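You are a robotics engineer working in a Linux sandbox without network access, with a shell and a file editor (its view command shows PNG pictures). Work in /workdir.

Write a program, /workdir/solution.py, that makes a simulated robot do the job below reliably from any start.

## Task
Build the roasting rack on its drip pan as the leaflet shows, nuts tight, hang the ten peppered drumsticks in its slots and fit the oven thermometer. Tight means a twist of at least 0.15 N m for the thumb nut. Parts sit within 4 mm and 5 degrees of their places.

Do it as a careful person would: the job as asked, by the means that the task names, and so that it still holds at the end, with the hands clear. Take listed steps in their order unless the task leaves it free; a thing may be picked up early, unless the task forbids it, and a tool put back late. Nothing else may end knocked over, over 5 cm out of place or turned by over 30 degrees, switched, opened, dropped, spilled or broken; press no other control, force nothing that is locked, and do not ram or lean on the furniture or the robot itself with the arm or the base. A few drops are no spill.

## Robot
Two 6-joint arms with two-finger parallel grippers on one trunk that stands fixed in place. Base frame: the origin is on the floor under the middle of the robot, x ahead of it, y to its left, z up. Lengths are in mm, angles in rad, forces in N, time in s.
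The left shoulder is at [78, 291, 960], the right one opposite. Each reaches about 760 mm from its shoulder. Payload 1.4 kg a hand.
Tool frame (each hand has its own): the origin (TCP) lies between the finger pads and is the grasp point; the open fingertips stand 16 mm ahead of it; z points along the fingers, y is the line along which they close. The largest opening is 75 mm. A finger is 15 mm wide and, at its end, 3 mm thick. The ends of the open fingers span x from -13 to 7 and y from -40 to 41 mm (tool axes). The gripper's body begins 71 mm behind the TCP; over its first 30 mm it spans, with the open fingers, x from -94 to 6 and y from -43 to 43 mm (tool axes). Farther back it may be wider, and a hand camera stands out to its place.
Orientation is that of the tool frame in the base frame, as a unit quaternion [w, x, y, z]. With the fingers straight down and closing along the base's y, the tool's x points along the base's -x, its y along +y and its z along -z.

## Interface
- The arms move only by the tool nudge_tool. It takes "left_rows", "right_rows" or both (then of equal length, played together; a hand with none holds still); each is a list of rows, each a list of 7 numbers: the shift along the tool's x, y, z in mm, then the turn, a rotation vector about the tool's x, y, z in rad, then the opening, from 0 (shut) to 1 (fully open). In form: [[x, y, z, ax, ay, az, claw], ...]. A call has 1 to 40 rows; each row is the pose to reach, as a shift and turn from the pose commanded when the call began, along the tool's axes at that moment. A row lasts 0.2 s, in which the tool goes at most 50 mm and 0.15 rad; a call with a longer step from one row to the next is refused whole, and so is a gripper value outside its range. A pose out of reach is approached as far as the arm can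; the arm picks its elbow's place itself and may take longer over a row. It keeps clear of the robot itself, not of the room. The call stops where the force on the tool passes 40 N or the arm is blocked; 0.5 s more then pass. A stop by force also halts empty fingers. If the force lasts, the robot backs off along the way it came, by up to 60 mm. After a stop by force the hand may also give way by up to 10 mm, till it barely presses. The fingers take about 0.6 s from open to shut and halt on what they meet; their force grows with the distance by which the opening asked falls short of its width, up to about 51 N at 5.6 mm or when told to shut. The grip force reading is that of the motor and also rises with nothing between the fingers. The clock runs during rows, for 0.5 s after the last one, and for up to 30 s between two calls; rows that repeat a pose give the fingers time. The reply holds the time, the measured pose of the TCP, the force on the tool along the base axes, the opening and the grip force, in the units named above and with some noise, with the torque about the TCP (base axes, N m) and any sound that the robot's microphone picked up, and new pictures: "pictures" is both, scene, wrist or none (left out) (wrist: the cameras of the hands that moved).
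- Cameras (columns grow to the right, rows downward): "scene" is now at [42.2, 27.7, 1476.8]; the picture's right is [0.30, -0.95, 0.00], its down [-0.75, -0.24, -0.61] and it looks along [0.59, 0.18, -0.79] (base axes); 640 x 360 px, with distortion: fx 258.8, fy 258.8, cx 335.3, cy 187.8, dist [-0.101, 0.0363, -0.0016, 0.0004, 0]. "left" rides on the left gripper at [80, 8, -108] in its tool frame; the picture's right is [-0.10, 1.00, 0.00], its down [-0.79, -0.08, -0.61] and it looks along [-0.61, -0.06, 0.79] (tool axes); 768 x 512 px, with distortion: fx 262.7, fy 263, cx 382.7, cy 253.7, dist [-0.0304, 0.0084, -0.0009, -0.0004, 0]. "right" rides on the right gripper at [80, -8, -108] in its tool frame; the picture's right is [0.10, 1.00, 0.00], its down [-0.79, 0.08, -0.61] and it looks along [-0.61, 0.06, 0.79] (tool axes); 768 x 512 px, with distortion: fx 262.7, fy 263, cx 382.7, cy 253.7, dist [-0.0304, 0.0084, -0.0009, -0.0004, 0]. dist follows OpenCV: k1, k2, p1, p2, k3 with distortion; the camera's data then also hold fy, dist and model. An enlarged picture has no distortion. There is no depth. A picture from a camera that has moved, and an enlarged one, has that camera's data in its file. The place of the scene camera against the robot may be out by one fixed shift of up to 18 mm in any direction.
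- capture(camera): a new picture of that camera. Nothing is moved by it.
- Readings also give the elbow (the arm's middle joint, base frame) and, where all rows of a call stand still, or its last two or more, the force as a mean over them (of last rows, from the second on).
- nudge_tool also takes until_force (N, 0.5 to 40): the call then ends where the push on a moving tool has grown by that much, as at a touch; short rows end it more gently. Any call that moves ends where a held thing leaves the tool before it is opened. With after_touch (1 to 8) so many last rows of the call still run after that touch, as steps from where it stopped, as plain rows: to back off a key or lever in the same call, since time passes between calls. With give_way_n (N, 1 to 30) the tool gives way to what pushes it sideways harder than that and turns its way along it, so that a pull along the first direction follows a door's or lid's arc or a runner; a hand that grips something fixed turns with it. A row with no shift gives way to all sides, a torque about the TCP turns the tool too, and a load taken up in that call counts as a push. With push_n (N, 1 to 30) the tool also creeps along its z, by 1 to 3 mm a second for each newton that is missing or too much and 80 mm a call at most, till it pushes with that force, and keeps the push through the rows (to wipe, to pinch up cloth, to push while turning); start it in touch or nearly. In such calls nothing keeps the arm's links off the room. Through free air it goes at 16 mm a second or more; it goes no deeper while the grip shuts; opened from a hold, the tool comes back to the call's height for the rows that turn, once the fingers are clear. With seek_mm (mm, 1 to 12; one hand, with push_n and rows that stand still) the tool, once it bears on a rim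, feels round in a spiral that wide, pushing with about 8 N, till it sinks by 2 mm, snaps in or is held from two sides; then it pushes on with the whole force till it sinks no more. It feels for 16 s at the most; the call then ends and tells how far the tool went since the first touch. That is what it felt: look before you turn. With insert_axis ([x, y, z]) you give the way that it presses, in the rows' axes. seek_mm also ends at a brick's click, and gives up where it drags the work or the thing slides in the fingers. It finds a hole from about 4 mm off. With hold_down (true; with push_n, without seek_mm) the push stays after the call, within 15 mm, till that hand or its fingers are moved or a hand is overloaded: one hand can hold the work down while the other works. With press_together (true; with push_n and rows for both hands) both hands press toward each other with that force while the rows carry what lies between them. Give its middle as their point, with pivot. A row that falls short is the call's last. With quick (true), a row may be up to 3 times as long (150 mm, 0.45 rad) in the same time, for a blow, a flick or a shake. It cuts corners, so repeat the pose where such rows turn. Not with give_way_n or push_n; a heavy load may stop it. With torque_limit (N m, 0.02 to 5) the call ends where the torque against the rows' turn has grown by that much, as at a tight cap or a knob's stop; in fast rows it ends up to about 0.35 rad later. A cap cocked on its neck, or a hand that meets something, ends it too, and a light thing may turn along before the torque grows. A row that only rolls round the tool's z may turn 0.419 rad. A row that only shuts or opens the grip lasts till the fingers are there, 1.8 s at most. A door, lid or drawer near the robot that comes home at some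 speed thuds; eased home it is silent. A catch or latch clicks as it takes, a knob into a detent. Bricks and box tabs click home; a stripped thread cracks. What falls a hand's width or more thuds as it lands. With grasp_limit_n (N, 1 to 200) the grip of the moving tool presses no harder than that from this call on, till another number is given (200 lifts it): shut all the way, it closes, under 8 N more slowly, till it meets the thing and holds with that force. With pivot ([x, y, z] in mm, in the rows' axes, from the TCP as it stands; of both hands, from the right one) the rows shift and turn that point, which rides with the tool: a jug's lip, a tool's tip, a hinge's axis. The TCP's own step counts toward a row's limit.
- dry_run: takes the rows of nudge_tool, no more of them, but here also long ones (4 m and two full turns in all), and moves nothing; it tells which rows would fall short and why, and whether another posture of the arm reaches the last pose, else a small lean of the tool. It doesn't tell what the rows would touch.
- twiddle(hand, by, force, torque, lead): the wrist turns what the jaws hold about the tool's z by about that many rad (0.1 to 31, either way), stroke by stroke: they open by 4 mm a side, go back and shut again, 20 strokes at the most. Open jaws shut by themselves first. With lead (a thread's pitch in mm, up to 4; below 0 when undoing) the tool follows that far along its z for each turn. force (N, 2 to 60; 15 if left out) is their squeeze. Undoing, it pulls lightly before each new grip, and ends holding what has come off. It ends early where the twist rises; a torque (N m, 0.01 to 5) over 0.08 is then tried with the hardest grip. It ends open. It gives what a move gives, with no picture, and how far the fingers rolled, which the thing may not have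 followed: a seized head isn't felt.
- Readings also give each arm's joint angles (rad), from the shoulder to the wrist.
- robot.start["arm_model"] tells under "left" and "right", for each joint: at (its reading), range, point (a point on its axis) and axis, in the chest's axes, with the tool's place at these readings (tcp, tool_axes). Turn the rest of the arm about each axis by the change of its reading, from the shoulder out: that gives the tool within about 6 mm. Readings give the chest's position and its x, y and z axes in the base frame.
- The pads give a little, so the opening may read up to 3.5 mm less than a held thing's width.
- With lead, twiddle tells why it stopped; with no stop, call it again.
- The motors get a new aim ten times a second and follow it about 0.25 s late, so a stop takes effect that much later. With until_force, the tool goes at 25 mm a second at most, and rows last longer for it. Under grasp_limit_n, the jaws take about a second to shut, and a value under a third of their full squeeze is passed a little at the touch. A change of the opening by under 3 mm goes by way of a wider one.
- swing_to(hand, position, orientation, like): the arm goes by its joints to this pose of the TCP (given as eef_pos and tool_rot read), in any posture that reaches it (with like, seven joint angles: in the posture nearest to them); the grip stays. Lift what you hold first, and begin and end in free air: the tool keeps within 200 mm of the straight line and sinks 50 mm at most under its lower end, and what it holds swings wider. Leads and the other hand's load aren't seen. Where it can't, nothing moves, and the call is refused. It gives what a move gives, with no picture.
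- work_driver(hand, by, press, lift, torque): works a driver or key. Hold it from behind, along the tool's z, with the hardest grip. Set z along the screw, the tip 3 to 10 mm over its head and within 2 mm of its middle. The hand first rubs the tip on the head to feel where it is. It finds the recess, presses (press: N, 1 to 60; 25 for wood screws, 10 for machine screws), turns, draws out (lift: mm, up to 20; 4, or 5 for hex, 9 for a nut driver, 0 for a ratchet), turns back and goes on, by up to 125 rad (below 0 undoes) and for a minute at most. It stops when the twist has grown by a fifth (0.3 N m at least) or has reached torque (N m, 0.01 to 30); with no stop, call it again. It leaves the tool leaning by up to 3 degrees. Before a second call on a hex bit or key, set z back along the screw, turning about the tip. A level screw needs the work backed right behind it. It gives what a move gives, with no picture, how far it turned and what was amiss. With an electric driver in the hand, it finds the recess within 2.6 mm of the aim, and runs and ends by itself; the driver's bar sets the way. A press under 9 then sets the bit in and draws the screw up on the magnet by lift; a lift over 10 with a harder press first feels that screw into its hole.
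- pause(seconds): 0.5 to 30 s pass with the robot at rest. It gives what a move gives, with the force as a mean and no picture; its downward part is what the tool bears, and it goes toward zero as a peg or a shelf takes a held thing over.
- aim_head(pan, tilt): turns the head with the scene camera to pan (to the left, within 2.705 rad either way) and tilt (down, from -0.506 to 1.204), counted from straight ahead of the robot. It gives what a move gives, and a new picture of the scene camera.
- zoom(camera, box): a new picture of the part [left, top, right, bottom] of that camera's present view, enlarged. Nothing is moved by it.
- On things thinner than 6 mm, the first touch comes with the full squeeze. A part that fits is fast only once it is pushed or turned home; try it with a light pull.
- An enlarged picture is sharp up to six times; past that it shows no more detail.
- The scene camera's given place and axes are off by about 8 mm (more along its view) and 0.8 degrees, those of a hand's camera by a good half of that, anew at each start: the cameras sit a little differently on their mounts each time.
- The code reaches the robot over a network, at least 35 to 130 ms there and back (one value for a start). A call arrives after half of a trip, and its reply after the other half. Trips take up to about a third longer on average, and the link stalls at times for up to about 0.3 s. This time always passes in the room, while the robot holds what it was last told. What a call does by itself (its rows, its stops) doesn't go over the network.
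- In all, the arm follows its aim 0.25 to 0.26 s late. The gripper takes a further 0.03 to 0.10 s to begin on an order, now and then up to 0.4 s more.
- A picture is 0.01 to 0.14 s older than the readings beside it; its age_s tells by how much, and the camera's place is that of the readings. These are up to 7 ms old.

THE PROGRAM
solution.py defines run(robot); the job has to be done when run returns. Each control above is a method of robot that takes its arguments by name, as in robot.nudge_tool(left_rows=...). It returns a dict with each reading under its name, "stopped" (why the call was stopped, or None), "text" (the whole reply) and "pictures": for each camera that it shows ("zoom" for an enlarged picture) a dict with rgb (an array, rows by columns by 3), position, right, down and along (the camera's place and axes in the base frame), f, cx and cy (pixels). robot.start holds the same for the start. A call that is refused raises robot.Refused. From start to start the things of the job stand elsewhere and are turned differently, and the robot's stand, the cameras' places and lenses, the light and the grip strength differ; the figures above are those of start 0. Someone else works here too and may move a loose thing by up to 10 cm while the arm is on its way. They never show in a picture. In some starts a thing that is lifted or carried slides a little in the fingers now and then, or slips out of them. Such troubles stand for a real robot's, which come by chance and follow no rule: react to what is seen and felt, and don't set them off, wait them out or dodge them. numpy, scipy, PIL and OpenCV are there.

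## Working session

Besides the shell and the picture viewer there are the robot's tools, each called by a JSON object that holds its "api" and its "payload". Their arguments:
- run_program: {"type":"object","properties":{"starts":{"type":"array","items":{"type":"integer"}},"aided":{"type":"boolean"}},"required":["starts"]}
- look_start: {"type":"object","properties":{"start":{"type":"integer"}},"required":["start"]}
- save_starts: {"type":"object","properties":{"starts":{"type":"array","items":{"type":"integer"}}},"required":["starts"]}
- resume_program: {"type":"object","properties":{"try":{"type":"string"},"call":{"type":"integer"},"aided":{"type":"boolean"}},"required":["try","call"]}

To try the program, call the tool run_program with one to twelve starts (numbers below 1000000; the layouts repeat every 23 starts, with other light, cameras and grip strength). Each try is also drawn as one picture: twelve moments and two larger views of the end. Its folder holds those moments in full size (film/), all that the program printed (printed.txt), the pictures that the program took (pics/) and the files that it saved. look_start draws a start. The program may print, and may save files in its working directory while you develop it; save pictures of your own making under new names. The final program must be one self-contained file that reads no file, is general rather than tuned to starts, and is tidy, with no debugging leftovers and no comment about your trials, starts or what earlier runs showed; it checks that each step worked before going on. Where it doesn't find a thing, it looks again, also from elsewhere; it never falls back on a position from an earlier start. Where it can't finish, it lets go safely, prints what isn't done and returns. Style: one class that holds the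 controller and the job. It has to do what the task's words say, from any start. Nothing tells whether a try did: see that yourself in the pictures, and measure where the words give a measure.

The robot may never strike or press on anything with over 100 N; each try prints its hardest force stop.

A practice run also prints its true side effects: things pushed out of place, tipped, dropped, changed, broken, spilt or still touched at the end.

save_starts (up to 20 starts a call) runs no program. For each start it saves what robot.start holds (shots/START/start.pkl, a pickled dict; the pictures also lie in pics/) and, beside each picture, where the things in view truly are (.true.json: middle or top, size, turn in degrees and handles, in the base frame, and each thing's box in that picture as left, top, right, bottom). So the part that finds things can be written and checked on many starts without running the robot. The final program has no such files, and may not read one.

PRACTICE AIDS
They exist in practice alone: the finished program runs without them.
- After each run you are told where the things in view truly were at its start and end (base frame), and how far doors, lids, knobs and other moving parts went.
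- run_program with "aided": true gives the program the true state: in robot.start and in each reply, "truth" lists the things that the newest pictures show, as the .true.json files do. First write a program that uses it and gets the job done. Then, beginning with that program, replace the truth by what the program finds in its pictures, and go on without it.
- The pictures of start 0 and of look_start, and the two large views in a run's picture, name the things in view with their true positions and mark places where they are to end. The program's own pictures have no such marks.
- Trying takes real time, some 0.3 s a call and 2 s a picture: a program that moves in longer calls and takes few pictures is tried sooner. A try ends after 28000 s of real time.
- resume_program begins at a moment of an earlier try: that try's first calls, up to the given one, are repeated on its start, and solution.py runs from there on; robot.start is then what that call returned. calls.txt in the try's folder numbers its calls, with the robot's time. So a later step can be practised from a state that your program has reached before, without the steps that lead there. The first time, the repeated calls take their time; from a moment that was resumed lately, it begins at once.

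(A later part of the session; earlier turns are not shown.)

```bash
cd /workdir; cat src/e_look.py src/f_find.py
```

```text
    # Looking

    def landmarks(self, eye):
        """The edges of the kit that show from this place."""
        mat = rectangle_edges((0, 0, MAT_TOP), MAT_HALF, 14, 18)
        mat = edges_at(self.mat, mat[np.abs(mat[:, 1]) > 100])
        mat[faces(eye, mat), 2] = TABLE_TOP + 2
        rim = rectangle_edges((0, 0, PAN_RIM), PAN_HALF, 10, 12)
        sockets = [rectangle_edges((*corner, SOCKET_TOP), (10.5, 10.5), 5) for corner in CORNERS]
        fixed = np.vstack([mat[~over_pan(mat)], rim[~faces(eye, rim)]] + sockets)
        edges = [fixed[in_sight(eye, fixed[:, :3], self.boxes(skip=UNSEEN))]]
        for part in self.parts:
            if part.pose is not None and part.kind.landmark:
                outline = part_edges(part.kind, part.pose, eye, 4)[::part.kind.landmark]
                edges.append(outline[in_sight(eye, outline[:, :3], self.boxes(skip=UNSEEN + (part,)))])
        return np.vstack(edges)

    def covered(self, camera, view):
        """The view, with what the robot and its load hide of it masked out."""
        for hand, arm in self.arms.items():
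            frames = self.shoulder(hand) @ np.array(link_frames(self.joints(hand)))
            groups = ARM_BALLS + ((1, balls_along((0, 0, 0), (0, 0, 264), 45, 7)), (6, gripper_balls(hand, arm.width)))
            if camera == hand:
                groups = ((6, gripper_balls(hand, arm.width)[:-7]),)
                if arm.part is not None:
                    groups += ((6, part_balls(arm.part.kind, inverse(frames[6]) @ self.held(hand))),)
            for link, balls in groups if camera in (hand, "scene") else ():
                cover(view.mask, view, placed(frames[link], balls[:, :3]), balls[:, 3] + 4)
        return view

    def picture(self, hand):
        picture = self.call("capture", camera=hand)["pictures"][hand]
        self.arms[hand].read = camera_pose(picture) @ inverse(self.arms[hand].mount)
        return self.covered(hand, make_view(picture, self.camera(hand), self.gains[hand]))

    def balance(self, camera, views):
        """Takes the colour cast out of a camera's pictures, by the colour of the mat."""
        border = rectangle_edges((0, 0, MAT_TOP), np.subtract(MAT_HALF, 10), 6, 10)[:, :3]
        border = border[np.abs(border[:, 1]) > 110]
        colours = np.vstack([sample(view.soft, project(view, border))[in_view(view, project(view, border))] for view in views]) + 1
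        self.gains[camera] = self.gains[camera] * np.clip(MAT_COLOUR / np.median(colours / colours[:, 1:2], 0), 0.8, 1.25)

    def zoomed(self, camera, view, middle, half):
        size = np.array(view.image.shape[1::-1], float)
        middle = np.clip(middle, half, size - half)
        window = [int(v) for v in np.r_[middle - half, middle + half]]
        picture = self.call("zoom", camera=camera, box=window)["pictures"]["zoom"]
        return self.covered(camera, make_view(picture, view.pose, self.gains[camera]))

    def enlarged(self, camera, view, points, most=5.0):
        """An enlarged picture of these points, from a camera that has not moved since the view."""
        size = np.array(view.image.shape[1::-1], float)
        pixels = project(view, np.asarray(points, float))
        half = size / 2 * np.clip((np.ptp(pixels, axis=0) / size).max(), 1 / most, 0.9)
        return self.zoomed(camera, view, (pixels.min(0) + pixels.max(0)) / 2, half)

    def panorama(self, points):
        """A sharp picture of these points from the head, joined from enlarged ones."""
        view, times = self.survey(points), 3.6
        size = np.array(view.image.shape[1::-1], float)
        pixels = project(view, np.asarray(points, float))
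        low, high = np.maximum(pixels.min(0), 0), np.minimum(pixels.max(0), size)
        counts = np.ceil((high - low) * times / size * 1.05)
        focal, centre = view.focal * times, (view.centre - low) * times
        image = cv2.warpAffine(view.image, np.c_[times * np.eye(2), -low * times], tuple(int(v) for v in (high - low) * times))
        for tile in np.array(grid(*map(np.arange, counts))).T:
            part = self.zoomed("scene", view, low + (high - low) * (tile + 0.5) / counts, size / 2 / times)
            ratio = focal / part.focal
            cv2.warpAffine(part.image, np.c_[ratio * np.eye(2), centre - ratio * part.centre], image.shape[1::-1], image,
                           cv2.INTER_LINEAR, cv2.BORDER_TRANSPARENT)
        picture = {"rgb": image, "f": focal, "cx": centre[0] + 0.5, "cy": centre[1] + 0.5}
        return self.covered("scene", make_view(picture, view.pose, self.gains["scene"]))

    def learn_errors(self, hand, slopes, fit):
        """Takes over a fit of some quantities that depend on the arm's errors by these slopes."""
        arm = self.arms[hand]
        expected = slopes @ arm.covariance @ slopes.T
        gain = arm.covariance @ slopes.T @ np.linalg.inv(expected)
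        arm.errors = arm.errors + gain @ fit.values
        arm.covariance = arm.covariance - gain @ (expected - fit.covariance) @ gain.T

    def rough_matches(self, view, edges, spread):
        """A few changes of a camera's pose that put the edges about where the red of the mat ends."""
        best, edges = np.zeros((1, 6)), edges[::len(edges) // 200 + 1]
        for share, blur in ((1.2, 9), (0.45, 5), (0.2, 3), (0.1, 2)):
            changes = best[self.random.integers(len(best), size=4000)]
            changes = changes + share * self.random.multivariate_normal(np.zeros(6), spread, 4000)
            poses = frame(view.pose[:3, 3] + changes[:, :3], turn(changes[:, 3:]) @ view.pose[:3, :3])
            scores = edge_scores(view, edge_field(redness(view), blur), edges_at(view.pose @ inverse(poses), edges))
            best = changes[np.argsort(-scores)[:40]]
        return best[:12:3]

    def look(self, hand):
        """A picture from a hand, matched to the kit; the match corrects the model of the arm."""
        arm = self.arms[hand]
        view = self.picture(hand)
        joints = self.motor_joints(hand)
        if arm.seen_at is not None:
            kept = np.ones(len(arm.errors))
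            kept[PASSING] = np.exp(-0.05 - 2 * np.abs(joints - arm.seen_at).max())
            arm.errors = arm.errors * kept
            arm.covariance = arm.covariance * np.outer(kept, kept) + np.diag((1 - kept ** 2) * ERROR_PRIOR[1] ** 2)
        arm.seen_at = joints
        pose = view.pose = self.camera(hand)
        slopes = np.array([difference(self.camera(hand, arm.errors + 1e-4 * probe), pose) / 1e-4
                           for probe in np.eye(len(arm.errors))]).T
        spread = slopes @ arm.covariance @ slopes.T
        doubt = np.sqrt(np.trace(spread[3:, 3:]) + np.trace(spread[:3, :3]) / 250 ** 2)
        edges = thinned(view, self.landmarks(pose[:3, 3]))

        def attempt(covariance, start, reaches):
            return fit_edges([view], lambda change, _: edges_at(pose @ inverse(nudged(pose, change)), edges),
                             slopes @ covariance @ slopes.T, reaches, start)

        fit = attempt(arm.covariance, None, (5, 3, 2))
        if doubt > 1.0 * DEG:
            fits = [attempt(arm.covariance, start, (7, 5, 3, 2, 2)) for start in self.rough_matches(view, edges, spread)]
            fit = max([fit] + fits, key=lambda each: each.hits)
        elif fit.share < 0.72:
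            wider = arm.covariance.copy()
            wider[PASSING, PASSING] += np.diag(3 * ERROR_PRIOR[1, PASSING]) ** 2
            second = attempt(wider, None, (12, 8, 5, 3, 2))
            if second.hits > max(45, 1.15 * fit.hits) and second.share > 0.55:
                fit, arm.covariance = second, wider
        view.matched = fit.hits >= 35 and fit.share > 0.5
        doubtful = not view.matched or fit.share < 0.58 or np.linalg.norm(fit.values[:3]) > 8
        if doubtful and "unexplored" not in self.obstacles and self.survey(RACK).pushed:
            return self.look(hand)
        if view.matched:
            self.learn_errors(hand, slopes, fit)
            view.pose = self.camera(hand)
        return view

    def find_site(self):
        """Finds the mat with the pan on it, and the leaflet, with the head camera."""
        self.site, self.mat = frame((440, 30, 0)), np.eye(4)
        for pan, tilt in ((0, 1.0), (0.25, 0.95), (-0.25, 0.95)):
            picture = self.call("aim_head", pan=pan, tilt=tilt)["pictures"]["scene"]
            view = self.covered("scene", make_view(picture, inverse(self.site) @ camera_pose(picture), self.gains["scene"]))
            mat = level_search(view, redness(view), self.landmarks(view.pose[:3, 3])[::2],
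                               ((12, 3 * DEG, (14, 22, 5), 4), (4, DEG, (3, 3, 3), 2.5)))
            edges, level = self.landmarks(placed(inverse(mat), [view.pose[:3, 3]])[0]), mat @ frame((0, 0, MAT_TOP))
            fit = fit_edges([view], lambda change, _: edges_at(nudged(level, change) @ frame((0, 0, -MAT_TOP)), edges),
                            [20, 20, 12, 0.7 * DEG, 0.7 * DEG, 3 * DEG], (8, 5, 3, 2, 2))
            if fit.share > 0.5:
                mat = nudged(mat, fit.values * [1, 1, 0, 0, 0, 1])
                self.site, self.head_error = self.site @ mat, frame((0, 0, MAT_TOP)) @ inverse(nudged(level, fit.values)) @ mat
                view.pose = self.head_error @ inverse(mat) @ view.pose
                self.leaflet = find_leaflet(view)
                self.balance("scene", [view])
                return
        raise Trouble("the mat with the pan is not in sight")

    def place_room(self):
        """Records the obstacles other than the parts."""
        chest = frame(np.mean([self.shoulder(hand)[:3, 3] for hand in HANDS], 0), self.site[:3, :3].T)
        self.obstacles.update(robot=robot_boxes(chest), pan=pan_boxes(),
                              sockets=[block((*corner - 10.5, TABLE_TOP), (*corner + 10.5, SOCKET_TOP)) for corner in CORNERS],
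                              holders=[block((-12, -12, 0), (12, 12, 18), self.mat @ holder) for holder in self.holders],
                              leaflet=[block((-8, -216, -160), (305, 216, 8), self.mat @ self.leaflet)],
                              ground=[block((-240, -620, 600), (600, 620, TABLE_TOP - BRUSH), self.mat),
                                      block((*np.negative(MAT_HALF), 700), (*MAT_HALF, MAT_TOP - BRUSH), self.mat)])

    def face(self, points):
        """Turns the head to some points, and gives its view."""
        way = placed(self.site, [np.mean(points, 0)])[0] - HEAD
        picture = self.call("aim_head", pan=float(np.arctan2(way[1], way[0])),
                            tilt=float(min(1.2, np.arctan2(-way[2], np.hypot(*way[:2])))))["pictures"]["scene"]
        return self.covered("scene", make_view(picture, self.head_error @ inverse(self.site) @ camera_pose(picture), self.gains["scene"]))

    def survey(self, points):
        """The head's view of some points, matched to the kit; the match also tells whether the pan has been pushed."""
        view = self.face(points)
        pose, views = view.pose, [view, self.enlarged("scene", view, points)]
        landmarks = self.landmarks(pose[:3, 3])
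        shown = {id(each): thinned(each, landmarks) for each in views}

        def motion(change):
            return frame((*change[6:8], 0), spin(2, change[8]))

        def shape(change, each):
            edges = shown[id(each)]
            return edges_at(pose @ inverse(nudged(pose, change)), np.where(over_pan(edges)[:, None], edges_at(motion(change), edges), edges))

        head = [3, 3, 3, 0.3 * DEG, 0.3 * DEG, 0.3 * DEG]
        fit = fit_edges(views, shape, head + [2, 2, 0.7 * DEG], (5, 3, 2, 2))
        edges = shown[id(view)][over_pan(shown[id(view)])]
        if len(edges) > 20:
            rough = level_search(view, view.soft, edges, ((8, 3 * DEG, (13, 13, 4), 1.8), (2.5, DEG, (3, 3, 3), 1)))
            second = fit_edges(views, shape, head + [50, 50, 10 * DEG], (5, 3, 2, 2), np.r_[np.zeros(6), difference(rough, np.eye(4))[[0, 1, 5]]])
            fit = second if second.hits > 1.03 * fit.hits + 6 else fit
        way = np.linalg.norm(fit.values[6:] * [1, 1, 150])
        view.pushed = fit.hits >= 40 and way > 1.8
        if fit.hits >= 40:
            view.pose = inverse(motion(fit.values)) @ nudged(pose, fit.values)
            self.head_error = view.pose @ inverse(pose) @ self.head_error
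        if view.pushed:
            self.follow_pan(motion(fit.values))
            if way > 8:
                raise Trouble("the pan has been pushed")
        return view

    def follow_pan(self, motion):
        """Moves the site frame along with the pan; all that is not over the pan stays behind."""
        back = inverse(motion)
        self.site, self.mat, self.head_error = self.site @ motion, back @ self.mat, self.head_error @ motion
        for part in self.parts:
            if part.pose is not None and not over_pan(middle_of(part.kind, part.pose)):
                part.pose = back @ part.pose
        for arm in self.arms.values():
            arm.covariance[SHOULDER_SHIFT, SHOULDER_SHIFT] += np.diag([1.5, 1.5, 0]) ** 2
            if arm.part is not None and not over_pan(arm.source[:3, 3]):
                arm.source, arm.lifted = back @ arm.source, back @ arm.lifted
        self.place_room()

    def calibrate(self, hand):
        """Shows the kit to a hand's camera from several postures, then finds the fingers in its pictures."""
        arm, inward = self.arms[hand], MIRROR[hand]
        way = -self.shoulder(hand)[:2, 3]
        self.set_jaws(hand, FULL_OPENING)
        for attempt in range(3):
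            arm.errors, arm.covariance, views = ERROR_PRIOR[0].copy(), np.diag(ERROR_PRIOR[1] ** 2), []
            for aside, out, height, lean, roll, tilt in np.roll(VIEWPOINTS, attempt, 0):
                heading = np.arctan2(way[1], way[0]) - inward * aside * DEG
                origin = self.shoulder(hand)[:3, 3] * [1, 1, 0] + (out * np.cos(heading), out * np.sin(heading), height)
                pose = frame(origin, pointing(heading, lean * DEG) @ spin(0, inward * tilt * DEG) @ spin(2, -inward * roll * DEG))
                if self.strain(hand, pose[None, None], self.boxes(), FULL_OPENING, least=5)[0] < np.inf:
                    self.travel(hand, pose)
                    views.append(self.look(hand))
            if sum(view.matched for view in views) >= max(4, len(views) - 1) and self.find_fingers(hand, views):
                self.balance(hand, views)
                return
        raise Trouble("the %s hand's camera could not be matched to the kit" % hand)

    def find_fingers(self, hand, views):
        arm = self.arms[hand]
        mount, edges = nudged(arm.mount, arm.errors[MOUNT]), finger_edges(arm.width)
        views = [Record(**{**vars(view), "pose": mount, "mask": None}) for view in views]
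        shifts = np.array(grid(*[np.arange(-9, 9.1, 1.2)] * 3)).T
        start = shifts[np.argmax(sum(edge_scores(view, edge_field(view.soft, 1.5), edges_at(frame(-shifts), edges)) for view in views))]
        fit = fit_edges(views, lambda change, _: edges_at(mount @ inverse(nudged(mount, change)), edges),
                        arm.covariance[MOUNT, MOUNT], (3, 2, 2), np.r_[start, 0, 0, 0])
        if fit.share > 0.5:
            self.learn_errors(hand, np.eye(len(arm.errors))[MOUNT], fit)
        return fit.share > 0.5

    # Finding the parts

    def known(self, kind, fitted=False):
        return [part for part in self.parts if part.kind is kind and part.fitted == fitted and part.pose is not None]

    def missing(self, kind):
        return kind.count - sum(part.kind is kind for part in self.parts)

    def occupant(self, kind, goal, fitted=True):
        """The part of this kind that stands at a goal, if any."""
        return next((part for part in self.known(kind, fitted)
                     if part.pose[2, 2] > 0.9 and np.linalg.norm(part.pose[:3, 3] - goal[:3, 3]) < 26), None)

    def forget(self, parts):
        self.parts = [part for part in self.parts if not any(part is other for other in parts)]

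    def give_up(self, part):
        """Takes a part off the record, and keeps the head from finding it at that spot again for a while."""
        self.vain_spots.append((part.kind.name, middle_of(part.kind, part.pose)))
        self.forget([part])

    def ground(self, low, high, step=4.0):
        """Spots on whatever a part can lie on, between two corners."""
        x, y = grid(*(np.arange(low[k], high[k], step) for k in (0, 1)))
        on_pan, on_mat = np.c_[x, y], placed(inverse(self.mat), np.c_[x, y, 0 * x])[:, :2]
        under = [(np.abs(on_pan) < PAN_HALF).all(1), (np.abs(on_mat) < MAT_HALF).all(1), ((on_mat > TABLE[0]) & (on_mat < TABLE[1])).all(1)]
        spots = np.c_[x, y, np.select(under, [PAN_FLOOR, MAT_TOP, TABLE_TOP])]
        on_plate = spots[(np.abs(on_pan) < PLATE_HALF).all(1)] * [1, 1, 0] + PLATE_TOP * UP
        spots = np.vstack([spots[np.any(under, 0)]] + [on_plate for _ in self.known(PLATE, fitted=True)])
        return spots[distances(spots + 20 * UP, self.obstacles["leaflet"]) > 0]

    def unexplained(self, view, but):
        """The view with the edges of the pan and the leaflet, and the parts on record but for these, masked out."""
        walls = np.vstack([rectangle_edges((0, 0, z), np.subtract(PAN_HALF, inward), 4, 10)
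                           for z, inward in ((PAN_RIM, 1), (PAN_RIM - 8, 3), (PAN_FLOOR, 7), (MAT_TOP, 2))]
                          + [edges_at(self.mat @ self.leaflet, line_edges((0, -215, 0), (0, 215, 0), 100))])
        balls = np.vstack([np.c_[walls[:, :3], np.full(len(walls), 4.5)], np.c_[CORNERS, np.full((4, 2), (770, 18))]])
        balls = balls[in_sight(view.pose[:3, 3], balls[:, :3], self.plate_boxes())]
        for part in self.parts:
            if part.pose is not None and not any(part is other for other in but) and not (part.kind is PLATE and part.fitted):
                balls = np.vstack([balls, part_balls(part.kind, part.pose) + [0, 0, 0, 3 + 12 * (part.kind is PLATE)]])
        return Record(**{**vars(view), "mask": cover(view.mask.copy(), view, balls[:, :3], balls[:, 3])})

    def plate_boxes(self):
        return [each for plate in self.known(PLATE, fitted=True) for each in part_boxes(PLATE, plate.pose)]

    def sighted(self, view, kind, spots, rests, most, but=()):
        """Fits of parts in a view that are neither on record, but for these, nor in each other's way."""
        others, found = self.boxes(skip=FIXTURES + tuple(but)), []
        spots = spots[in_sight(view.pose[:3, 3], spots + 12 * UP, self.plate_boxes())]
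        view = self.unexplained(view, tuple(but) + (tuple(self.known(POST)) if kind is LEG else ()))
        for fit in search(view, kind, spots, rests, self.random, most):
            balls = part_balls(kind, fit.pose)
            if fit.score > 0.33 and fit.share > 0.55 and (distances(balls[:, :3], others) > 0.4 * balls[:, 3]).all():
                found.append(fit)
                others = others + part_boxes(kind, fit.pose)
        return found[:most]

    def take_stock(self, view, kind, spots):
        """Puts the missing parts of a kind that a view shows on record."""
        for rests in (kind.rests[:1], kind.rests) if kind is LEG else (kind.rests,):
            for fit in self.sighted(view, kind, spots, rests, self.missing(kind)) if self.missing(kind) else ():
                self.parts.append(part_at(kind, fit.pose))

    def overview(self, kinds):
        """Looks over the table with the head, for the missing parts of these kinds."""
        self.park()
        corners = placed(self.mat, corners_of((*np.subtract(TABLE[0], 25), TABLE_TOP), (*TABLE[1], TABLE_TOP + 40)))
        view = self.panorama(corners)
        for kind in kinds:
            spots = self.ground(corners.min(0), corners.max(0))
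            for name, spot in self.vain_spots:
                spots = spots[(np.linalg.norm(spots[:, :2] - spot[:2], axis=1) > 20) | (name != kind.name)]
            self.take_stock(view, kind, spots)

    def aim_hand(self, point, aside=0.0):
        """Brings a hand's camera to where it sees a point from about this far aside; returns that hand, if any."""
        turned_by, lean, distance = grid(np.arange(-90, 91, 15) * DEG, np.arange(-20, 50, 15) * DEG, (200, 260, 320))
        options = []
        for hand in HANDS:
            way = point - self.shoulder(hand)[:3, 3]
            eyes = self.arms[hand].mount[:3, 3] + distance[:, None] * np.array([-0.35, 0, 0.94])
            tools = frame(point, pointing(np.arctan2(way[1], way[0]) + turned_by, lean)) @ frame(-eyes)
            costs = self.strain(hand, tools[:, None], self.boxes(), FULL_OPENING, least=7.9)
            costs += 2 * np.abs(turned_by - aside) + np.abs(lean) + distance / 200 + np.linalg.norm(way) / 300
            options.append((costs.min(), hand, tools[costs.argmin()]))
        cost, hand, tool = min(options, key=lambda option: option[0])
        if cost == np.inf:
            return None
        self.park(but=hand)
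        self.arms[hand].opening = FULL_OPENING
        self.travel(hand, tool)
        return hand

    def find(self, kinds):
        """Looks for the missing parts of these kinds: with the head, then with the hands from all sides, till one of the first is found."""
        if any(self.missing(kind) for kind in kinds):
            self.overview(kinds)
        spots = [spot for name, spot in self.vain_spots if name == kinds[0].name][-3:]
        for spot in spots + [np.array([x, y, MAT_TOP]) for y in (-430, -200, 0, 200, 430) for x in (150, -90)]:
            for aside in (-0.8, 0.8):
                hand = not self.known(kinds[0]) and self.aim_hand(spot, aside)
                if hand:
                    view = self.look(hand)
                    for kind in kinds:
                        self.take_stock(view, kind, self.ground(spot - 170, spot + 170))
        if not self.known(kinds[0]):
            self.vain_spots = []

    def close_look(self, hand, part):
        """Finds a part again from the hand above it; False if it is not near its place on record."""
        view = self.look(hand)
        kind, middle, around = part.kind, middle_of(part.kind, part.pose), self.boxes(skip=UNSEEN + (part,))
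        if kind is DRUMSTICK and part.pose[2, 2] > 0.7:
            fit = self.sight_fitted(part, hand, view)
            part.pose = fit.pose if fit.score > kind.plain else part.pose
            return True
        near = self.enlarged(hand, view, surroundings(kind, part.pose, 14))
        fits = [refit(near, kind, part.pose, resting_spread(kind), around, self.random)]
        if kind in (NUT, THERMOMETER):
            spots = self.ground(middle - 14, middle + 14, 2)
            fits += search(near, kind, spots[np.abs(spots[:, 2] - middle[2]) < 45], kind.rests, self.random, 1)
        scores = pose_scores(near, edge_field(near.soft, near.scale), kind, np.array([fit.pose for fit in fits]), 2.5)
        fit = fits[np.argmax(scores + [fit.share for fit in fits])]
        if kind is NUT or kind is THERMOMETER and fit.pose[2, 2] < -0.9:
            level = fit_part([near], kind, rested(kind, fit.pose), resting_spread(kind) * np.diag([1, 1, 4, 0.1, 0.1, 1]), around)
            fit = level if level.share > fit.share - 0.1 else fit
        if fit.share > (0.66 if kind is NUT else 0.55):
            part.pose = fit.pose
            return True
        for fit in self.sighted(view, kind, self.ground(middle - 130, middle + 130), kind.rests, 1, but=(part,)):
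            part.pose = fit.pose
            return False
        self.give_up(part)
        raise Trouble("a %s is no longer where it was" % kind.name)

    def sight_plate(self, hand, view):
        """Measures how the plate lies in a hand, from the head, which has not moved since the view. Gives the places of its holes."""
        self.check_grip(hand)
        pose = self.held(hand)
        near = self.enlarged("scene", view, placed(pose, corners_of((-170, -85, 0), (170, 85, 0))))
        fit = refit(near, PLATE, pose, np.diag([3, 3, 2.5, 0.02, 0.02, 0.03]) ** 2, (), self.random)
        if fit.share > 0.5:
            self.arms[hand].hold = inverse(self.tool(hand)) @ fit.pose
        return placed(self.held(hand), HOLES * np.sign(pose[0, 0]))

    def sight_mouth(self, hand, view, place):
        """The held part's place, by where the hand's camera, which has not moved since the view, sees what it slips into or over."""
        kind = self.arms[hand].part.kind
        mouth = shifted(place, kind.depth * UP)
        edges = edges_at(mouth, kind.mouth(placed(inverse(mouth), [view.pose[:3, 3]])[0], 1.5))
        near = self.enlarged(hand, view, placed(mouth, corners_of((-22, -22, -22), (22, 22, 10))))
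        shifts = np.array(grid(*[np.arange(-6, 6.1, 0.5)] * 2, [0])).T
        scores = edge_scores(near, edge_field(near.soft, near.scale), edges_at(frame(shifts), edges))
        fit = fit_edges([near], lambda shift, _: edges_at(frame(shift), edges), [2, 2, 1], (3, 2, 2),
                        shifts[np.argmax(scores - 0.002 * (shifts ** 2).sum(1))])
        if fit.share > 0.5:
            return shifted(place, fit.values)
        self.survey(RACK)
        return place

    def check_hold(self, hand):
        """Measures how the part lies between the fingers; returns the view."""
        self.check_grip(hand)
        arm = self.arms[hand]
        kind, view = arm.part.kind, self.look(hand)
        camera, near = ("scene", self.survey(RACK)) if kind is THERMOMETER and end_on(kind, arm.hold) else (hand, view)
        tool, fingers = self.tool(hand), finger_boxes(arm.width)
        hold = inverse(tool) @ self.held(hand)
        if kind is not DRUMSTICK:
            near = self.enlarged(camera, near, surroundings(kind, tool @ hold, 22 if kind is LEG else 10))
        near = Record(**{**vars(near), "pose": inverse(tool) @ near.pose, "mask": None})
        # The part can slide along the pads, most of all downward, and turn about the point where they meet it.
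        lever = middle_of(kind, hold) - [0, 0, 8]
        slopes = np.block([[np.eye(3), np.cross(np.eye(3), lever).T], [np.zeros((3, 3)), np.eye(3)]])
        spread = slopes @ np.diag([1.5, 0.7, 1.5, 0.012, 0.04, 0.02]) ** 2 @ slopes.T
        if kind is DRUMSTICK:
            arm.hold = fit_part([near], kind, swung(near, hold), spread, fingers).pose
            return view
        fit = refit(near, kind, hold, spread, fingers, self.random)
        for slip in range(-6, 40 if kind is LEG else 10, 3) if fit.share < 0.85 and kind is not THERMOMETER else ():
            slipped = fit_part([near], kind, shifted(hold, -slip * tool[2, :3] * [1, 0, 1]), spread, fingers)
            fit = slipped if slipped.share > fit.share + 0.06 else fit
        if fit.share > 0.45:
            arm.hold = fit.pose
        if kind is LEG:
            arm.hold = fit_part([near], kind, traced_to_foot(near, arm.hold), spread / 9, fingers, (2, 2)).pose
        return view

    def sight_fitted(self, part, camera, view):
        """Fits a part that should be in its place, from a camera that has not moved since the view."""
        kind = part.kind
        near = self.enlarged(camera, view, surroundings(kind, part.pose, 12))
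        return fit_in_place(near, kind, part.pose, self.boxes(skip=UNSEEN + (part,)), self.random)

    def rack_view(self):
        self.park()
        return self.survey(RACK)

    def confirm(self, part, goal):
        """Makes sure that a part is in its place; what the head's camera doubts, a hand's camera settles."""
        kind, tolerance = part.kind, part.kind.tolerance + part.allowance

        def miss(fit):
            offset = (fit.pose[:3, 3] - goal[:3, 3]) * [1, 1, kind is not NUT]
            return np.linalg.norm(offset) if fit.score > kind.plain else np.inf

        fit = self.sight_fitted(part, "scene", self.rack_view())
        hand = miss(fit) > tolerance and self.aim_hand(placed(part.pose, [kind.holds.heights[0] * UP])[0])
        if hand:
            fit = min(fit, self.sight_fitted(part, hand, self.look(hand)), key=miss)
        if miss(fit) == np.inf:
            self.forget([part])
            raise Trouble("a %s is not in its place" % kind.name)
        if miss(fit) > tolerance:
            part.pose, part.fitted, part.allowance = fit.pose, False, part.allowance + 0.4
            raise Trouble("a %s sits %.1f mm off its place" % (kind.name, miss(fit)))
        return fit

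    def reclaim(self, kind, goal):
        """Takes a missing part on record again if the head sees it in its place after all."""
        part = part_at(kind, goal, fitted=True)
        if self.sight_fitted(part, "scene", self.rack_view()).score > kind.plain:
            self.parts.append(part)
            self.confirm(part, goal)
```

```bash
cd /workdir; cat src/g_handle.py
```

```text
    # Handling

    def backed_off(self, tools, distance):
        """Tool poses drawn back, half along the fingers and half upward."""
        return shifted(tools, distance * unit(UP - tools[..., :3, 2]))

    def standing_off(self, hand, tool):
        """The tool pose drawn back so far that the hand is well clear of everything, if it can be."""
        tools = self.backed_off(tool, np.array([[50], [65], [80], [95]]))
        joints, gaps = self.solve(hand, tools), np.full(len(tools), -np.inf)
        reached = self.margin(hand, joints) > 0.04
        if reached.any():
            gaps[reached] = self.clearance(hand, joints[reached], self.boxes(), self.arms[hand].opening)
        return tools[np.argmax(np.minimum(gaps, 14))]

    def awkwardness(self, tools):
        """The camera has to look down on the work, and level jaws are best."""
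        return 30 * np.maximum(tools[..., 2, :3] @ CAMERA_AXIS + 0.4, 0) ** 2 + 2 * np.abs(tools[..., 2, 1])

    def hold_costs(self, kind, poses, skip=(), rise=32, taking=False):
        """For each pose of a part, and each hold of either hand: the cost of that hold, and the tool's pose."""
        holds = kind.holds
        alike = poses[:, None] @ frame(axes=spin(2, np.arange(kind.alike) * 2 * np.pi / kind.alike))
        tools = alike[:, None] @ (holds.takes if taking else holds.tools)[:, None]
        widths = np.broadcast_to(holds.widths[:, None], tools.shape[:3])
        likely = (tools[..., 2, 2] < -0.1) & (np.abs(tools[..., 2, 1]) < 0.72) & np.isfinite(holds.costs)[:, None]
        boxes, results = self.boxes(skip=skip), []
        for hand in HANDS:
            costs = np.full(tools.shape[:3], np.inf)
            for k, width in zip(*grid(np.arange(len(poses)), np.unique(holds.widths))):
                chosen = likely[k] & (widths[k] == width)
                if chosen.any():
                    some = tools[k, chosen]
                    ways = np.stack([some, shifted(some, rise * UP), self.backed_off(some, 50)], 1)
                    hidden = ~in_sight(middle_of(kind, poses[k]), placed(ways[:, 2], [CAMERA_PLACE])[:, 0], boxes)
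                    strain = self.strain(hand, ways, boxes, width + JAW_ROOM, least=0.3 if width < 5 else 2)
                    costs[k, chosen] = strain + self.awkwardness(some) + 3 * hidden
            best = costs.argmin(2)
            results.append((costs.min(2) + holds.costs / 2, np.take_along_axis(tools, best[..., None, None, None], 2)[:, :, 0]))
        return [np.concatenate(each, 1) for each in zip(*results)]

    def slot_strain(self, hand, tools, goal, skip=()):
        ways = np.stack([shifted(tools, 7 * UP), shifted(tools, (0, 60 * np.sign(goal[1, 3]), 9)), self.backed_off(tools, 50)], 1)
        return self.strain(hand, ways, self.boxes(skip=skip), 28 + JAW_ROOM) + self.awkwardness(tools)

    def slot_costs(self, goal, skip):
        """The same for a drumstick in its slot. It swings in the fingers, so every hold leads to the hand's best pose."""
        heading, lean = grid(np.arange(0, 360, 7.5) * DEG, np.arange(0, 80, 10) * DEG)
        tools = knuckle_holds(knuckle_of(goal), heading, lean)
        costs = np.array([self.slot_strain(hand, tools, goal, skip) for hand in HANDS]) + 3 * np.abs(np.cos(heading))
        count = len(DRUMSTICK.holds.costs)
        return np.repeat(costs.min(1), count)[None], np.repeat(tools[costs.argmin(1)], count, 0)[None]

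    def straightened(self, hand, goal, tool):
        """A tool pose at a slot, turned from this one, as far as there is room, till the held drumstick hangs straight."""
        self.check_hold(hand)
        righting, shares = np.cross((tool @ self.arms[hand].hold)[:3, 2], UP), np.linspace(0, 1, 9)
        tools = np.array([self.carrying(hand, goal, nudged(tool, np.r_[0, 0, 0, share * righting])) for share in shares])
        return tools[np.argmin(self.slot_strain(hand, tools, goal) + (righting @ righting) * ((1 - shares) / 0.035) ** 2)]

    def stops(self, kind, goal):
        """Poses in which a part can be set down, away from a goal."""
        if kind is LEG:
            sockets = frame(np.c_[CORNERS, np.full(4, PAN_FLOOR)])
            return np.array([socket for socket in sockets if np.linalg.norm(socket - goal) > 10
                             and not self.occupant(LEG, socket) and not self.occupant(LEG, socket, fitted=False)])
        if kind not in (NUT, THERMOMETER):
            return ()
        spots = np.vstack([self.ground((-120, -520), (121, -519), 30), self.ground((-120, -390), (121, 391), 30)])
        spots = spots[spots[:, 2] < PAN_FLOOR]
        spots = spots[distances(spots + 12 * UP, self.boxes(skip=("ground", "robot"))) > (40 if kind is NUT else 70)]
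        for spot, gap in [(goal[:3, 3], 170)] + [(spot, 55) for _, spot in self.vain_spots]:
            spots = spots[np.linalg.norm(spots - spot, axis=1) > gap]
        chosen = []
        for hand, out in zip(*grid(HANDS, (260, 360, 460))) if len(spots) else ():
            reach = np.linalg.norm(spots[:, :2] - self.shoulder(hand)[:2, 3], axis=1)
            chosen.append(np.argmin(np.abs(reach - out) + 0.15 * np.abs(spots[:, 1]) + 500 * (spots[:, 1] * MIRROR[hand] > 0)))
        poses = [posed(kind, spot + height * UP, spin(2, heading * DEG) @ spin(1, tilt * DEG))
                 for spot in spots[sorted(set(chosen))] for tilt, height, headings in kind.rests[:3]
                 for heading in range(0, 360, 30 if tilt % 180 else 360)]
        return np.array(poses + [frame((x, 0, PLATE_TOP)) for x in (-100, -55, 55) if kind is NUT])

    def next_move(self, kind, goal):
        """The first move that takes a part to a goal.

        Where no one hold serves well all the way, the part is set down at stops and taken anew."""
        astray = self.occupant(kind, goal, fitted=False)
        parts, skip = ([astray], (astray,)) if astray else (self.known(kind), ())
        if not parts:
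            raise Trouble("no %s is in sight" % kind.name)
        taking, tools = map(np.concatenate, zip(*(self.hold_costs(kind, part.pose[None], (part,), taking=True) for part in parts)))
        if kind is DRUMSTICK:
            (onward,), (ends,) = self.slot_costs(goal, skip)
            taking += [[5.0 * (part.pose[1, 3] * goal[1, 3] < 0)] for part in parts]
            if astray:
                taking, tools = self.slot_costs(shifted(astray.pose, 3 * UP), skip)
        else:
            (onward,), (ends,) = self.hold_costs(kind, goal[None], skip, kind.depth + 14)
        places, final = np.repeat(goal[None], len(onward), 0), np.ones(len(onward), bool)
        stops = self.stops(kind, goal)
        if len(stops) and taking.min() + onward.min() + 2 * REGRASP_COST < (taking + onward).min():
            costs, halts = self.hold_costs(kind, stops, rise=45 if kind is LEG else 32)
            # A part that is set down a step or two off its resting tilt settles by itself.
            runs, offsets = np.arange(len(onward)).reshape(-1, 36), np.array([0] if kind is LEG else [0, 1, -1, 2, -2])
            steps, askew = np.array([np.roll(runs, offset, 1).ravel() for offset in offsets]), 3 * offsets[:, None] ** 2
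            for _ in range(3):
                setting = costs[:, steps] + askew + (costs + onward).min(1)[:, None, None] + REGRASP_COST
                stop, step = np.divmod(setting.reshape(-1, len(onward)).argmin(0), len(offsets))
                better = np.flatnonzero(setting.min((0, 1)) < onward)
                onward[better], places[better], final[better] = setting.min((0, 1))[better], stops[stop[better]], False
                ends[better] = halts[stop[better], steps[step[better], better]]
        which, best = divmod(np.argmin(taking + onward), len(onward))
        if taking[which, best] + onward[best] == np.inf:
            return self.clearing_move(parts)
        return planned(parts[which], best, tools[which, best], ends[best], places[best], final[best])

    def clearing_move(self, blocked):
        """A move that takes a small loose part out of the way of one of these parts."""
        for part in blocked:
            for other in self.known(THERMOMETER) + self.known(NUT):
                stops = self.stops(other.kind, part.pose)
                if other is not part and len(stops) and np.linalg.norm(middle_of(other.kind, other.pose) - part.pose[:3, 3]) < 140:
                    (taking,), (tools,) = self.hold_costs(other.kind, other.pose[None], (other,), taking=True)
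                    costs, halts = self.hold_costs(other.kind, stops)
                    stop, best = divmod(np.argmin(costs + taking), len(taking))
                    if costs[stop, best] + taking[best] < np.inf:
                        return planned(other, best, tools[best], halts[stop, best], stops[stop], False)
        for part in blocked:
            self.give_up(part)
        raise Trouble("no %s is within reach" % blocked[0].kind.name)

    def lift_way(self, move, pose):
        """Tool poses that lift a part off its pose. A drumstick is drawn up over its thick end till it hangs,
        with the hand leaning a little less than it will at the slot."""
        hand, kind, tool = move.hand, move.part.kind, self.tool(move.hand)
        if kind is not DRUMSTICK or pose[2, 2] > 0.7:
            return self.reachable(hand, shifted(tool, np.linspace(0, kind.lift, kind.lift // 8 + 2)[:, None] * UP))
        knuckle = knuckle_of(pose)
        inward, outward = unit((self.shoulder(hand)[:3, 3] - knuckle) * [1, 1, 0]), unit(pose[:3, 2] * [-1, -1, 0])
        pull, aside, lean = grid((0, 30, 60, 90), np.arange(-30, 31, 15) * DEG, np.arange(-10, 60, 10) * DEG)
        ends = knuckle_holds(knuckle + 75 * outward + 162 * UP + pull[:, None] * inward, heading_of(tool) + aside, lean)
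        changes = np.array([difference(end, tool) for end in ends])
        ways = np.array([[nudged(tool, change * share ** np.array([1.6, 1.6, 1, 1, 1, 1])) for share in np.linspace(0, 1, 17)]
                         for change in changes])
        costs = self.strain(hand, ways[:, 4::2], self.boxes(), 28, least=0.5)
        costs += pull / 40 + 2 * np.abs(aside) + 4 * np.abs(lean + 0.12 - lean_of(move.end))
        if costs.min() == np.inf:
            raise Trouble("there is no room to lift a drumstick")
        return ways[costs.argmin()]

    def pick_up(self, move):
        """Takes a part as planned; False if it turns out to lie elsewhere."""
        hand, part, kind = move.hand, move.part, move.part.kind
        arm, before = self.arms[hand], part.pose
        self.park(but=hand)
        arm.opening = move.width + JAW_ROOM
        self.travel(hand, self.standing_off(hand, move.tool))
        if not self.close_look(hand, part):
            return False
        grip = frame(move.height * UP)
        shift, (old, new) = (part.pose @ grip - before @ grip)[:3, 3], (before[:3, 2], part.pose[:3, 2])
        if np.linalg.norm(shift) > 10 or old @ new < np.cos(9 * DEG):
            return False
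        yaw = np.cross(old, new)[2] if abs(old[2]) < 0.9 else difference(part.pose, before)[5] * (kind.alike < 8)
        tool = nudged(move.tool, np.r_[shift * [1, 1, 1 if kind is NUT else 0.5], 0, 0, yaw])
        self.slide(hand, self.backed_off(tool, 8), step=12)
        self.settle(hand, tool, 1.5)
        width = self.set_jaws(hand, 0, kind.squeeze)
        if not -4.5 < width - move.width < 3 or width < 0.4:
            self.forget([part] if width < 0.3 * move.width else [])
            raise Trouble("the fingers shut to %.1f mm on a %s" % (width, kind.name))
        # The pads centre the part and square it up.
        hold = inverse(self.tool(hand)) @ part.pose @ grip
        hold[1, 3] = 0
        squared = hold[1, :3] * (np.abs(hold[1, :3]) > 0.7 if kind is LEG or abs(hold[1, 2]) > 0.7 else [1, 1, 0])
        arm.hold = nudged(hold, np.r_[0, 0, 0, np.cross(hold[:3, :3] @ squared, [0, 1, 0])]) @ inverse(grip)
        arm.source, part.pose = part.pose, None
        try:
            arm.lifted = self.lift_way(move, arm.source)
        except Trouble:
            part.pose = arm.source
            raise
        arm.part, arm.grip_width = part, width
        self.follow(hand, self.solve(hand, arm.lifted))
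        self.check_grip(hand)
        return True

    def check_grip(self, hand):
        arm = self.arms[hand]
        if arm.width < 0.6 * arm.grip_width:
            name = arm.part.kind.name
            self.forget([arm.part])
            arm.part = None
            raise Trouble("a %s slipped out of the fingers" % name)

    def carrying(self, hand, place, tool):
        """The tool pose, near this one, that puts the held part at a place."""
        arm = self.arms[hand]
        if arm.part.kind is DRUMSTICK:
            return shifted(tool, knuckle_of(place) - knuckle_of(tool @ arm.hold))
        sector = 2 * np.pi / arm.part.kind.alike
        about = (inverse(place) @ tool @ arm.hold)[:2, :2]
        about = np.arctan2(about[1, 0] - about[0, 1], about[0, 0] + about[1, 1])
        about = about if sector < 0.5 else np.round(about / sector) * sector
        return place @ frame(axes=spin(2, about)) @ inverse(arm.hold)

    def let_go(self, hand, pose, fitted=False):
        """Opens the fingers, with the arm's push taken off first, and draws the hand back. Returns the part."""
        arm = self.arms[hand]
        self.slide(hand, self.tool(hand), learn=0)
        part, arm.part = arm.part, None
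        part.pose, part.fitted = pose, fitted
        self.draw_back(hand)
        return part

    def draw_back(self, hand):
        arm = self.arms[hand]
        if arm.opening == 0:
            self.set_jaws(hand, arm.width + JAW_ROOM, 200)
        tool = self.tool(hand)
        length = np.linalg.norm(self.standing_off(hand, tool) - tool)
        way = self.backed_off(tool, np.r_[0, 4, np.arange(14, length, 14), length][:, None])
        self.follow(hand, self.solve(hand, self.reachable(hand, way)))

    def set_down(self, hand, tool, place):
        self.travel(hand, shifted(tool, 25 * UP))
        self.check_grip(hand)
        self.look(hand)
        self.slide(hand, shifted(tool, -3 * UP), step=4, learn=0)
        self.let_go(hand, place)

    def hovering(self, hand, place, tool, variety):
        """A tool pose from which the held part and its place show side by side."""
        kind, tool = self.arms[hand].part.kind, self.carrying(hand, place, tool)
        inward, across = -unit(place[:3, 3] * [1, 1, 0]), unit(tool[:3, 1] * [1, 1, 0])
        aside = np.copysign(26, across @ inward) * across + 20 * (inward - across * (across @ inward))
        share, gap = grid((0, 0.5, 1) if kind is LEG else (0,), np.linspace(8, kind.hover, 6))
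        tools = shifted(tool, share[:, None] * aside + (kind.depth + gap[:, None]) * UP)
        joints = self.solve(hand, tools)
        free = self.margin(hand, joints) > 0.03
        free[free] = self.clearance(hand, joints[free], self.boxes(), self.arms[hand].width) > 3
        return tools[np.argmax(free * (gap + 30 * share + variety * self.random.random(len(gap))))]

    def sink(self, hand, tool, depth):
        """From just over the mouth, lowers the held part as long as it gives way. If it is stopped early, it is lifted out again."""
        arm = self.arms[hand]
        place = tool @ arm.hold
        levels = [depth + 4, *np.linspace(depth - 7, -6, int(depth / 22) + 2)]
        for start, end, step, lag in zip(levels, levels[1:], (2.5, 5, 5, 5, 5), (3.6, 9, 9, 9, 9)):
            self.plumb(hand, tool, start, end, step)
            self.check_grip(hand)
            height = (self.held(hand) - place)[2, 3]
            if height > end + lag:
                break
        sunk = height < min(depth / 2, 13)
        if sunk and arm.part.kind is NUT:
            self.check_hold(hand)
            *aside, height = (self.held(hand) - place)[:3, 3]
            sunk = height < 0.6 * depth and np.hypot(*aside) < 3.2
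        if not sunk:
            self.plumb(hand, tool, end, depth + 7, 7)
        return sunk

    def mate(self, hand, place, tool):
        """Lowers the held part into or over its place; where it is stopped at the mouth, it is lifted and tried elsewhere."""
        arm, depth, misses = self.arms[hand], self.arms[hand].part.kind.depth, []
        for attempt in range(arm.part.kind.tries):
            self.travel(hand, self.hovering(hand, place, tool, 20 * attempt))
            tip = arm.hold[:3, 3]
            view = self.check_hold(hand)
            misses = misses if np.linalg.norm(arm.hold[:3, 3] - tip) < 2 else []
            seat = self.sight_mouth(hand, view, place)
            self.glide(hand, shifted(self.carrying(hand, seat, tool), (depth + 9) * UP))
            for _ in range(4):
                guess = best_guess(self.random, seat[:3, 3] - view.pose[:3, 3], np.zeros((1, 3)), misses)
                tool = self.carrying(hand, nudged(seat, guess), tool)
                self.settle(hand, shifted(tool, (depth + 4) * UP), 0.6, [arm.hold[:3, 3]], height=0.25)
                misses.append([(self.held(hand) - seat)[:2, 3]])
                if self.sink(hand, tool, depth):
                    return
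        raise Trouble("a %s does not go into its place" % arm.part.kind.name)

    def bring(self, kind, goal):
        """Picks up a part with a hold that serves at the goal; returns the hand and the tool's pose there."""
        for _ in range(10):
            move = self.next_move(kind, goal)
            if not self.pick_up(move):
                continue
            if move.final:
                return move.hand, move.end
            if move.part.kind is LEG:
                self.mate(move.hand, move.place, move.end)
                self.let_go(move.hand, move.place)
            else:
                self.set_down(move.hand, move.end, move.place)
        raise Trouble("a %s cannot be got into a hold that serves" % kind.name)

    def put_back(self, hand):
        """Returns the held part to where it was taken from."""
        arm = self.arms[hand]
        self.check_grip(hand)
        if arm.part.kind is LEG and arm.source[2, 2] > 0.9:
            self.mate(hand, arm.source, arm.lifted[0])
        else:
            self.glide(hand, arm.lifted[-1])
            self.follow(hand, self.solve(hand, arm.lifted[::-1]), learn=0)
        self.let_go(hand, arm.source)

    def recover(self):
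        """Gets both hands empty and clear of the work."""
        for hand, arm in self.arms.items():
            arm.spurned.append(arm.aim)
            for _ in range(2):
                with suppress(*self.troubles):
                    if arm.part is not None:
                        self.put_back(hand)
            if arm.part is not None:
                self.forget([arm.part])
                arm.part = None
            with suppress(*self.troubles):
                if arm.opening == 0 or self.clearance(hand, self.joints(hand), self.boxes(), arm.width) < 10:
                    self.draw_back(hand)
        with suppress(*self.troubles):
            self.park()
            if "pan" in self.obstacles and "unexplored" not in self.obstacles:
                self.survey(RACK)

    # Screwing

    def stroke_plan(self, nut, seat):
        """The hand, its lean and the two headings of the longest clockwise stroke round a nut on its stud."""
        plans = []
        for hand, lean in zip(*grid(HANDS, np.arange(0, 70, 10) * DEG)):
            way = seat[:3, 3] - self.shoulder(hand)[:3, 3]
            headings = np.arctan2(way[1], way[0]) + np.arange(93, -94, -3) * DEG
            ways = shifted(nut_holds(seat, headings, lean)[:, None], np.array([[4], [12]]) * UP)
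            free = np.isfinite(self.strain(hand, ways, self.boxes(skip=(nut,)), NUT_OPENING, least=3))
            free &= self.margin(hand, self.solve(hand, ways)).min(1) > 0.12
            plans += [Record(hand=str(hand), seat=seat, lean=lean, first=headings[start], last=headings[end - 1])
                      for start, end in np.flatnonzero(np.diff(np.r_[0, free, 0])).reshape(-1, 2) if end > start + 5]
        if not plans:
            raise Trouble("no hand can turn a nut")
        return max(plans, key=lambda plan: plan.first - plan.last - 0.8 * plan.lean)

    def go_round(self, plan, start, end, step, **options):
        """Swings the tool round a nut from one heading to another."""
        headings = start + (end - start) * eased(int(abs(end - start) / step) + 1)
        self.follow(plan.hand, self.solve(plan.hand, nut_holds(plan.seat, headings, plan.lean)), **options)

    def check_nut_grip(self, hand):
        if not 18 < self.arms[hand].width < 28:
            raise Trouble("the fingers miss a nut")

    def run_down(self, plan, nut):
        """Turns a nut down to its seat and a little on, in quick strokes with a grip that slips once it is seated."""
        step, slipped = 0.24 if plan.lean else 0.4, False
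        while nut.pose[2, 3] > PLATE_TOP - 0.3 * THREAD_PITCH and not slipped:
            with suppress(Trouble):
                self.go_round(plan, plan.first, plan.last, step, learn=0, quick=True, opening=0, grasp_limit_n=RUNNING_SQUEEZE)
            self.check_nut_grip(plan.hand)
            slipped = not self.arms[plan.hand].in_step
            nut.pose = shifted(nut.pose, (plan.last + 0.08 - plan.first) / (2 * np.pi) * THREAD_PITCH * UP)
            self.go_round(plan, plan.last, plan.first, step, quick=True, opening=NUT_OPENING, grasp_limit_n=200)

    def test_stroke(self, plan, idle=None):
        """A slow stroke, which gives the twist read at each of its steps.

        Without the twists of an idle stroke it is idle itself; with them it grips, and ends once the nut resists."""
        hand, twists = plan.hand, []
        headings = np.linspace(plan.first, max(plan.last, plan.first - 1.2), 4)
        self.settle(hand, nut_holds(plan.seat, plan.first, plan.lean), 1.5, tries=2)
        if idle is not None:
            self.set_jaws(hand, 0, TESTING_SQUEEZE)
            self.check_nut_grip(hand)
        for k, (start, end) in enumerate(zip(headings, headings[1:])):
            self.go_round(plan, start, end, 0.13, learn=0)
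            twists.append(self.arms[hand].torque[2])
            if idle is not None and twists[k] > idle[k] + TIGHT_TWIST:
                break
        self.go_round(plan, end, plan.first, 0.24, quick=True, opening=NUT_OPENING, grasp_limit_n=200)
        return np.array(twists)

    def tighten(self, nut, seat):
        """Runs a nut down its stud, and turns it on until it resists a twist well over the one asked for."""
        plan = self.stroke_plan(nut, seat)
        hand, start = plan.hand, nut_holds(seat, plan.first, plan.lean)
        self.park(but=hand)
        self.arms[hand].opening = NUT_OPENING
        self.travel(hand, self.backed_off(start, 32))
        self.look(hand)
        self.slide(hand, shifted(start, 6 * UP), step=8)
        idle = self.test_stroke(plan)
        for _ in range(5):
            self.run_down(plan, nut)
            twists = self.test_stroke(plan, idle)
            nut.tight = twists[-1] > idle[len(twists) - 1] + TIGHT_TWIST
            nut.pose = seat if nut.tight else shifted(seat, 0.7 * THREAD_PITCH * UP)
            if nut.tight:
                break
        self.draw_back(hand)
        height = self.confirm(nut, seat).pose[2, 3] - PLATE_TOP
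        if height > 3 or not nut.tight:
            # A nut that is still high and turns freely has not caught the thread, and is put on anew.
            nut.pose, nut.fitted, nut.tight = shifted(seat, height * UP), nut.tight or height < 4.5, False
            raise Trouble("a nut does not come tight")
```

```bash
cd /workdir; cat src/h_job.py src/z_run.py
```

```text
    # The job

    def get_ready(self):
        """Finds the kit and measures the errors of both arms."""
        self.parts, self.holders, self.obstacles = [], [], {}
        for hand in HANDS:
            pose = self.tool(hand)
            pose[2, 3] = max(pose[2, 3], 1005)
            self.slide(hand, pose, step=30)
        self.park()
        self.find_site()
        self.place_room()
        self.overview((PLATE, DRUMSTICK, LEG, POST, THERMOMETER))
        self.holders = [inverse(self.mat) @ leg.pose for leg in self.known(LEG) if leg.pose[2, 2] > 0.9]
        self.obstacles["unexplored"] = [block((-210, -600, 700), (600, 600, 920))]
        for hand in HANDS:
            self.calibrate(hand)
            self.park()
        del self.obstacles["unexplored"]
        self.place_room()

    def push_in(self, kind, goal):
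        """Fits a leg, a nut or the thermometer, which go into their places from above."""
        hand, tool = self.bring(kind, goal)
        self.mate(hand, goal, tool)
        self.confirm(self.let_go(hand, goal, fitted=True), goal)

    def fit_plate(self, goal):
        """Puts the plate over the four studs, with the head's camera watching it; where a stud stops it, it is tried elsewhere."""
        on_studs, misses = shifted(goal, STUD_LENGTH * UP), []
        hand, tool = self.bring(PLATE, goal)
        self.travel(hand, shifted(self.carrying(hand, on_studs, tool), 24 * UP))
        view = self.face(RACK)
        self.sight_plate(hand, view)
        for _ in range(25):
            aim = nudged(on_studs, best_guess(self.random, goal[:3, 3] - view.pose[:3, 3], HOLES, misses))
            for _ in range(4):
                tool = self.carrying(hand, aim, tool)
                self.settle(hand, shifted(tool, 5 * UP), 0, tries=1)
                holes = self.sight_plate(hand, view)
                if np.linalg.norm((holes - placed(aim, HOLES) - 5 * UP) * [1, 1, 0.2], axis=1).max() < 0.75:
                    break
            misses.append((holes - placed(on_studs, HOLES))[:, :2])
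            self.plumb(hand, tool, 5, -10)
            if self.sight_plate(hand, view)[:, 2].max() < on_studs[2, 3] - 5:
                self.plumb(hand, tool, -10, -STUD_LENGTH - 6, step=4)
                self.confirm(self.let_go(hand, goal, fitted=True), goal)
                self.forget(self.known(THERMOMETER))
                return
            self.plumb(hand, tool, -10, 14, step=5)
        raise Trouble("the plate does not go over the studs")

    def hang_drumstick(self, goal):
        """Gets a drumstick to hang straight, slides its shank into the slot from the side, and sets its knuckle down on the plate."""
        hand, tool = self.bring(DRUMSTICK, goal)
        arm, outward = self.arms[hand], np.array([0, np.sign(goal[1, 3]), 0])
        if np.linalg.norm(self.held(hand)[:3, 3] - goal[:3, 3]) < 35:
            tool = self.carrying(hand, goal, self.tool(hand))
        else:
            tool = self.straightened(hand, goal, tool)
            self.glide(hand, shifted(tool, 62 * outward + 10 * UP))
            if (tool @ arm.hold)[2, 2] < np.cos(8 * DEG):
                for squeeze in (LOOSE_SQUEEZE, LOOSE_SQUEEZE, DRUMSTICK.squeeze):
                    self.set_jaws(hand, 0, squeeze)
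            tool = self.straightened(hand, goal, tool)
            self.slide(hand, shifted(tool, 36 * outward + 10 * UP), step=8)
        self.slide(hand, shifted(tool, 8 * UP), step=6)
        self.look(hand)
        # Let go, a drumstick that hangs askew slides toward its thick end; any drumstick tends to slide outward.
        tool = shifted(tool, 20 * (tool @ arm.hold)[:3, 2] * [1, 1, 0] - 0.7 * outward)
        self.settle(hand, shifted(tool, 1.5 * UP), 1.0, [knuckle_of(arm.hold)], height=0.5)
        self.check_grip(hand)
        self.confirm(self.let_go(hand, frame(goal[:3, 3], spin(2, heading_of(tool))), fitted=True), goal)

    def done(self, kind, goal):
        part = self.occupant(kind, goal)
        return part is not None and (kind is not NUT or part.tight)

    def fit(self, kind, goal):
        """Does one step of the leaflet."""
        if kind in (PLATE, DRUMSTICK, THERMOMETER) and self.missing(kind):
            self.reclaim(kind, goal)
        if not self.occupant(kind, goal):
            self.find((NUT, THERMOMETER) if kind is NUT else (kind,))
            if kind is PLATE:
                self.fit_plate(goal)
            elif kind is DRUMSTICK:
                self.hang_drumstick(goal)
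            else:
                self.push_in(kind, shifted(goal, THREAD_LENGTH * UP) if kind is NUT else goal)
        if kind is NUT:
            self.tighten(self.occupant(NUT, goal), goal)

    def inspect(self):
        """Looks over the finished rack; a part that is not in its place goes off the record of what is done."""
        for kind, goal in STEPS[len(CORNERS):]:
            self.confirm(self.occupant(kind, goal), goal)
        self.park()

    def insist(self, step, *arguments):
        """Does a step, and after a trouble clears the hands and does it again."""
        for arm in self.arms.values():
            arm.spurned = []
        for attempts_left in reversed(range(ATTEMPTS)):
            try:
                return step(*arguments)
            except self.troubles:
                self.recover()
                if not attempts_left:
                    raise

    def complete(self):
        for kind, goal in STEPS:
            if not self.done(kind, goal):
                self.insist(self.fit, kind, goal)

    def work(self):
        try:
            self.insist(self.get_ready)
            self.complete()
            for _ in range(ATTEMPTS):
                with suppress(*self.troubles):
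                    self.inspect()
                    print("The rack is built, with its nuts tight, the drumsticks hung and the thermometer fitted.")
                    return
                self.complete()
            raise Trouble("the rack does not pass its last inspection")
        except self.troubles as trouble:
            left = [kind.name for kind, goal in STEPS if not self.done(kind, goal)]
            print("Stopped, since %s. Not done: %s." % (trouble, ", ".join("%d %s" % (left.count(name), name) for name in dict.fromkeys(left))))


def run(robot):
    RackBuilder(robot).work()
```

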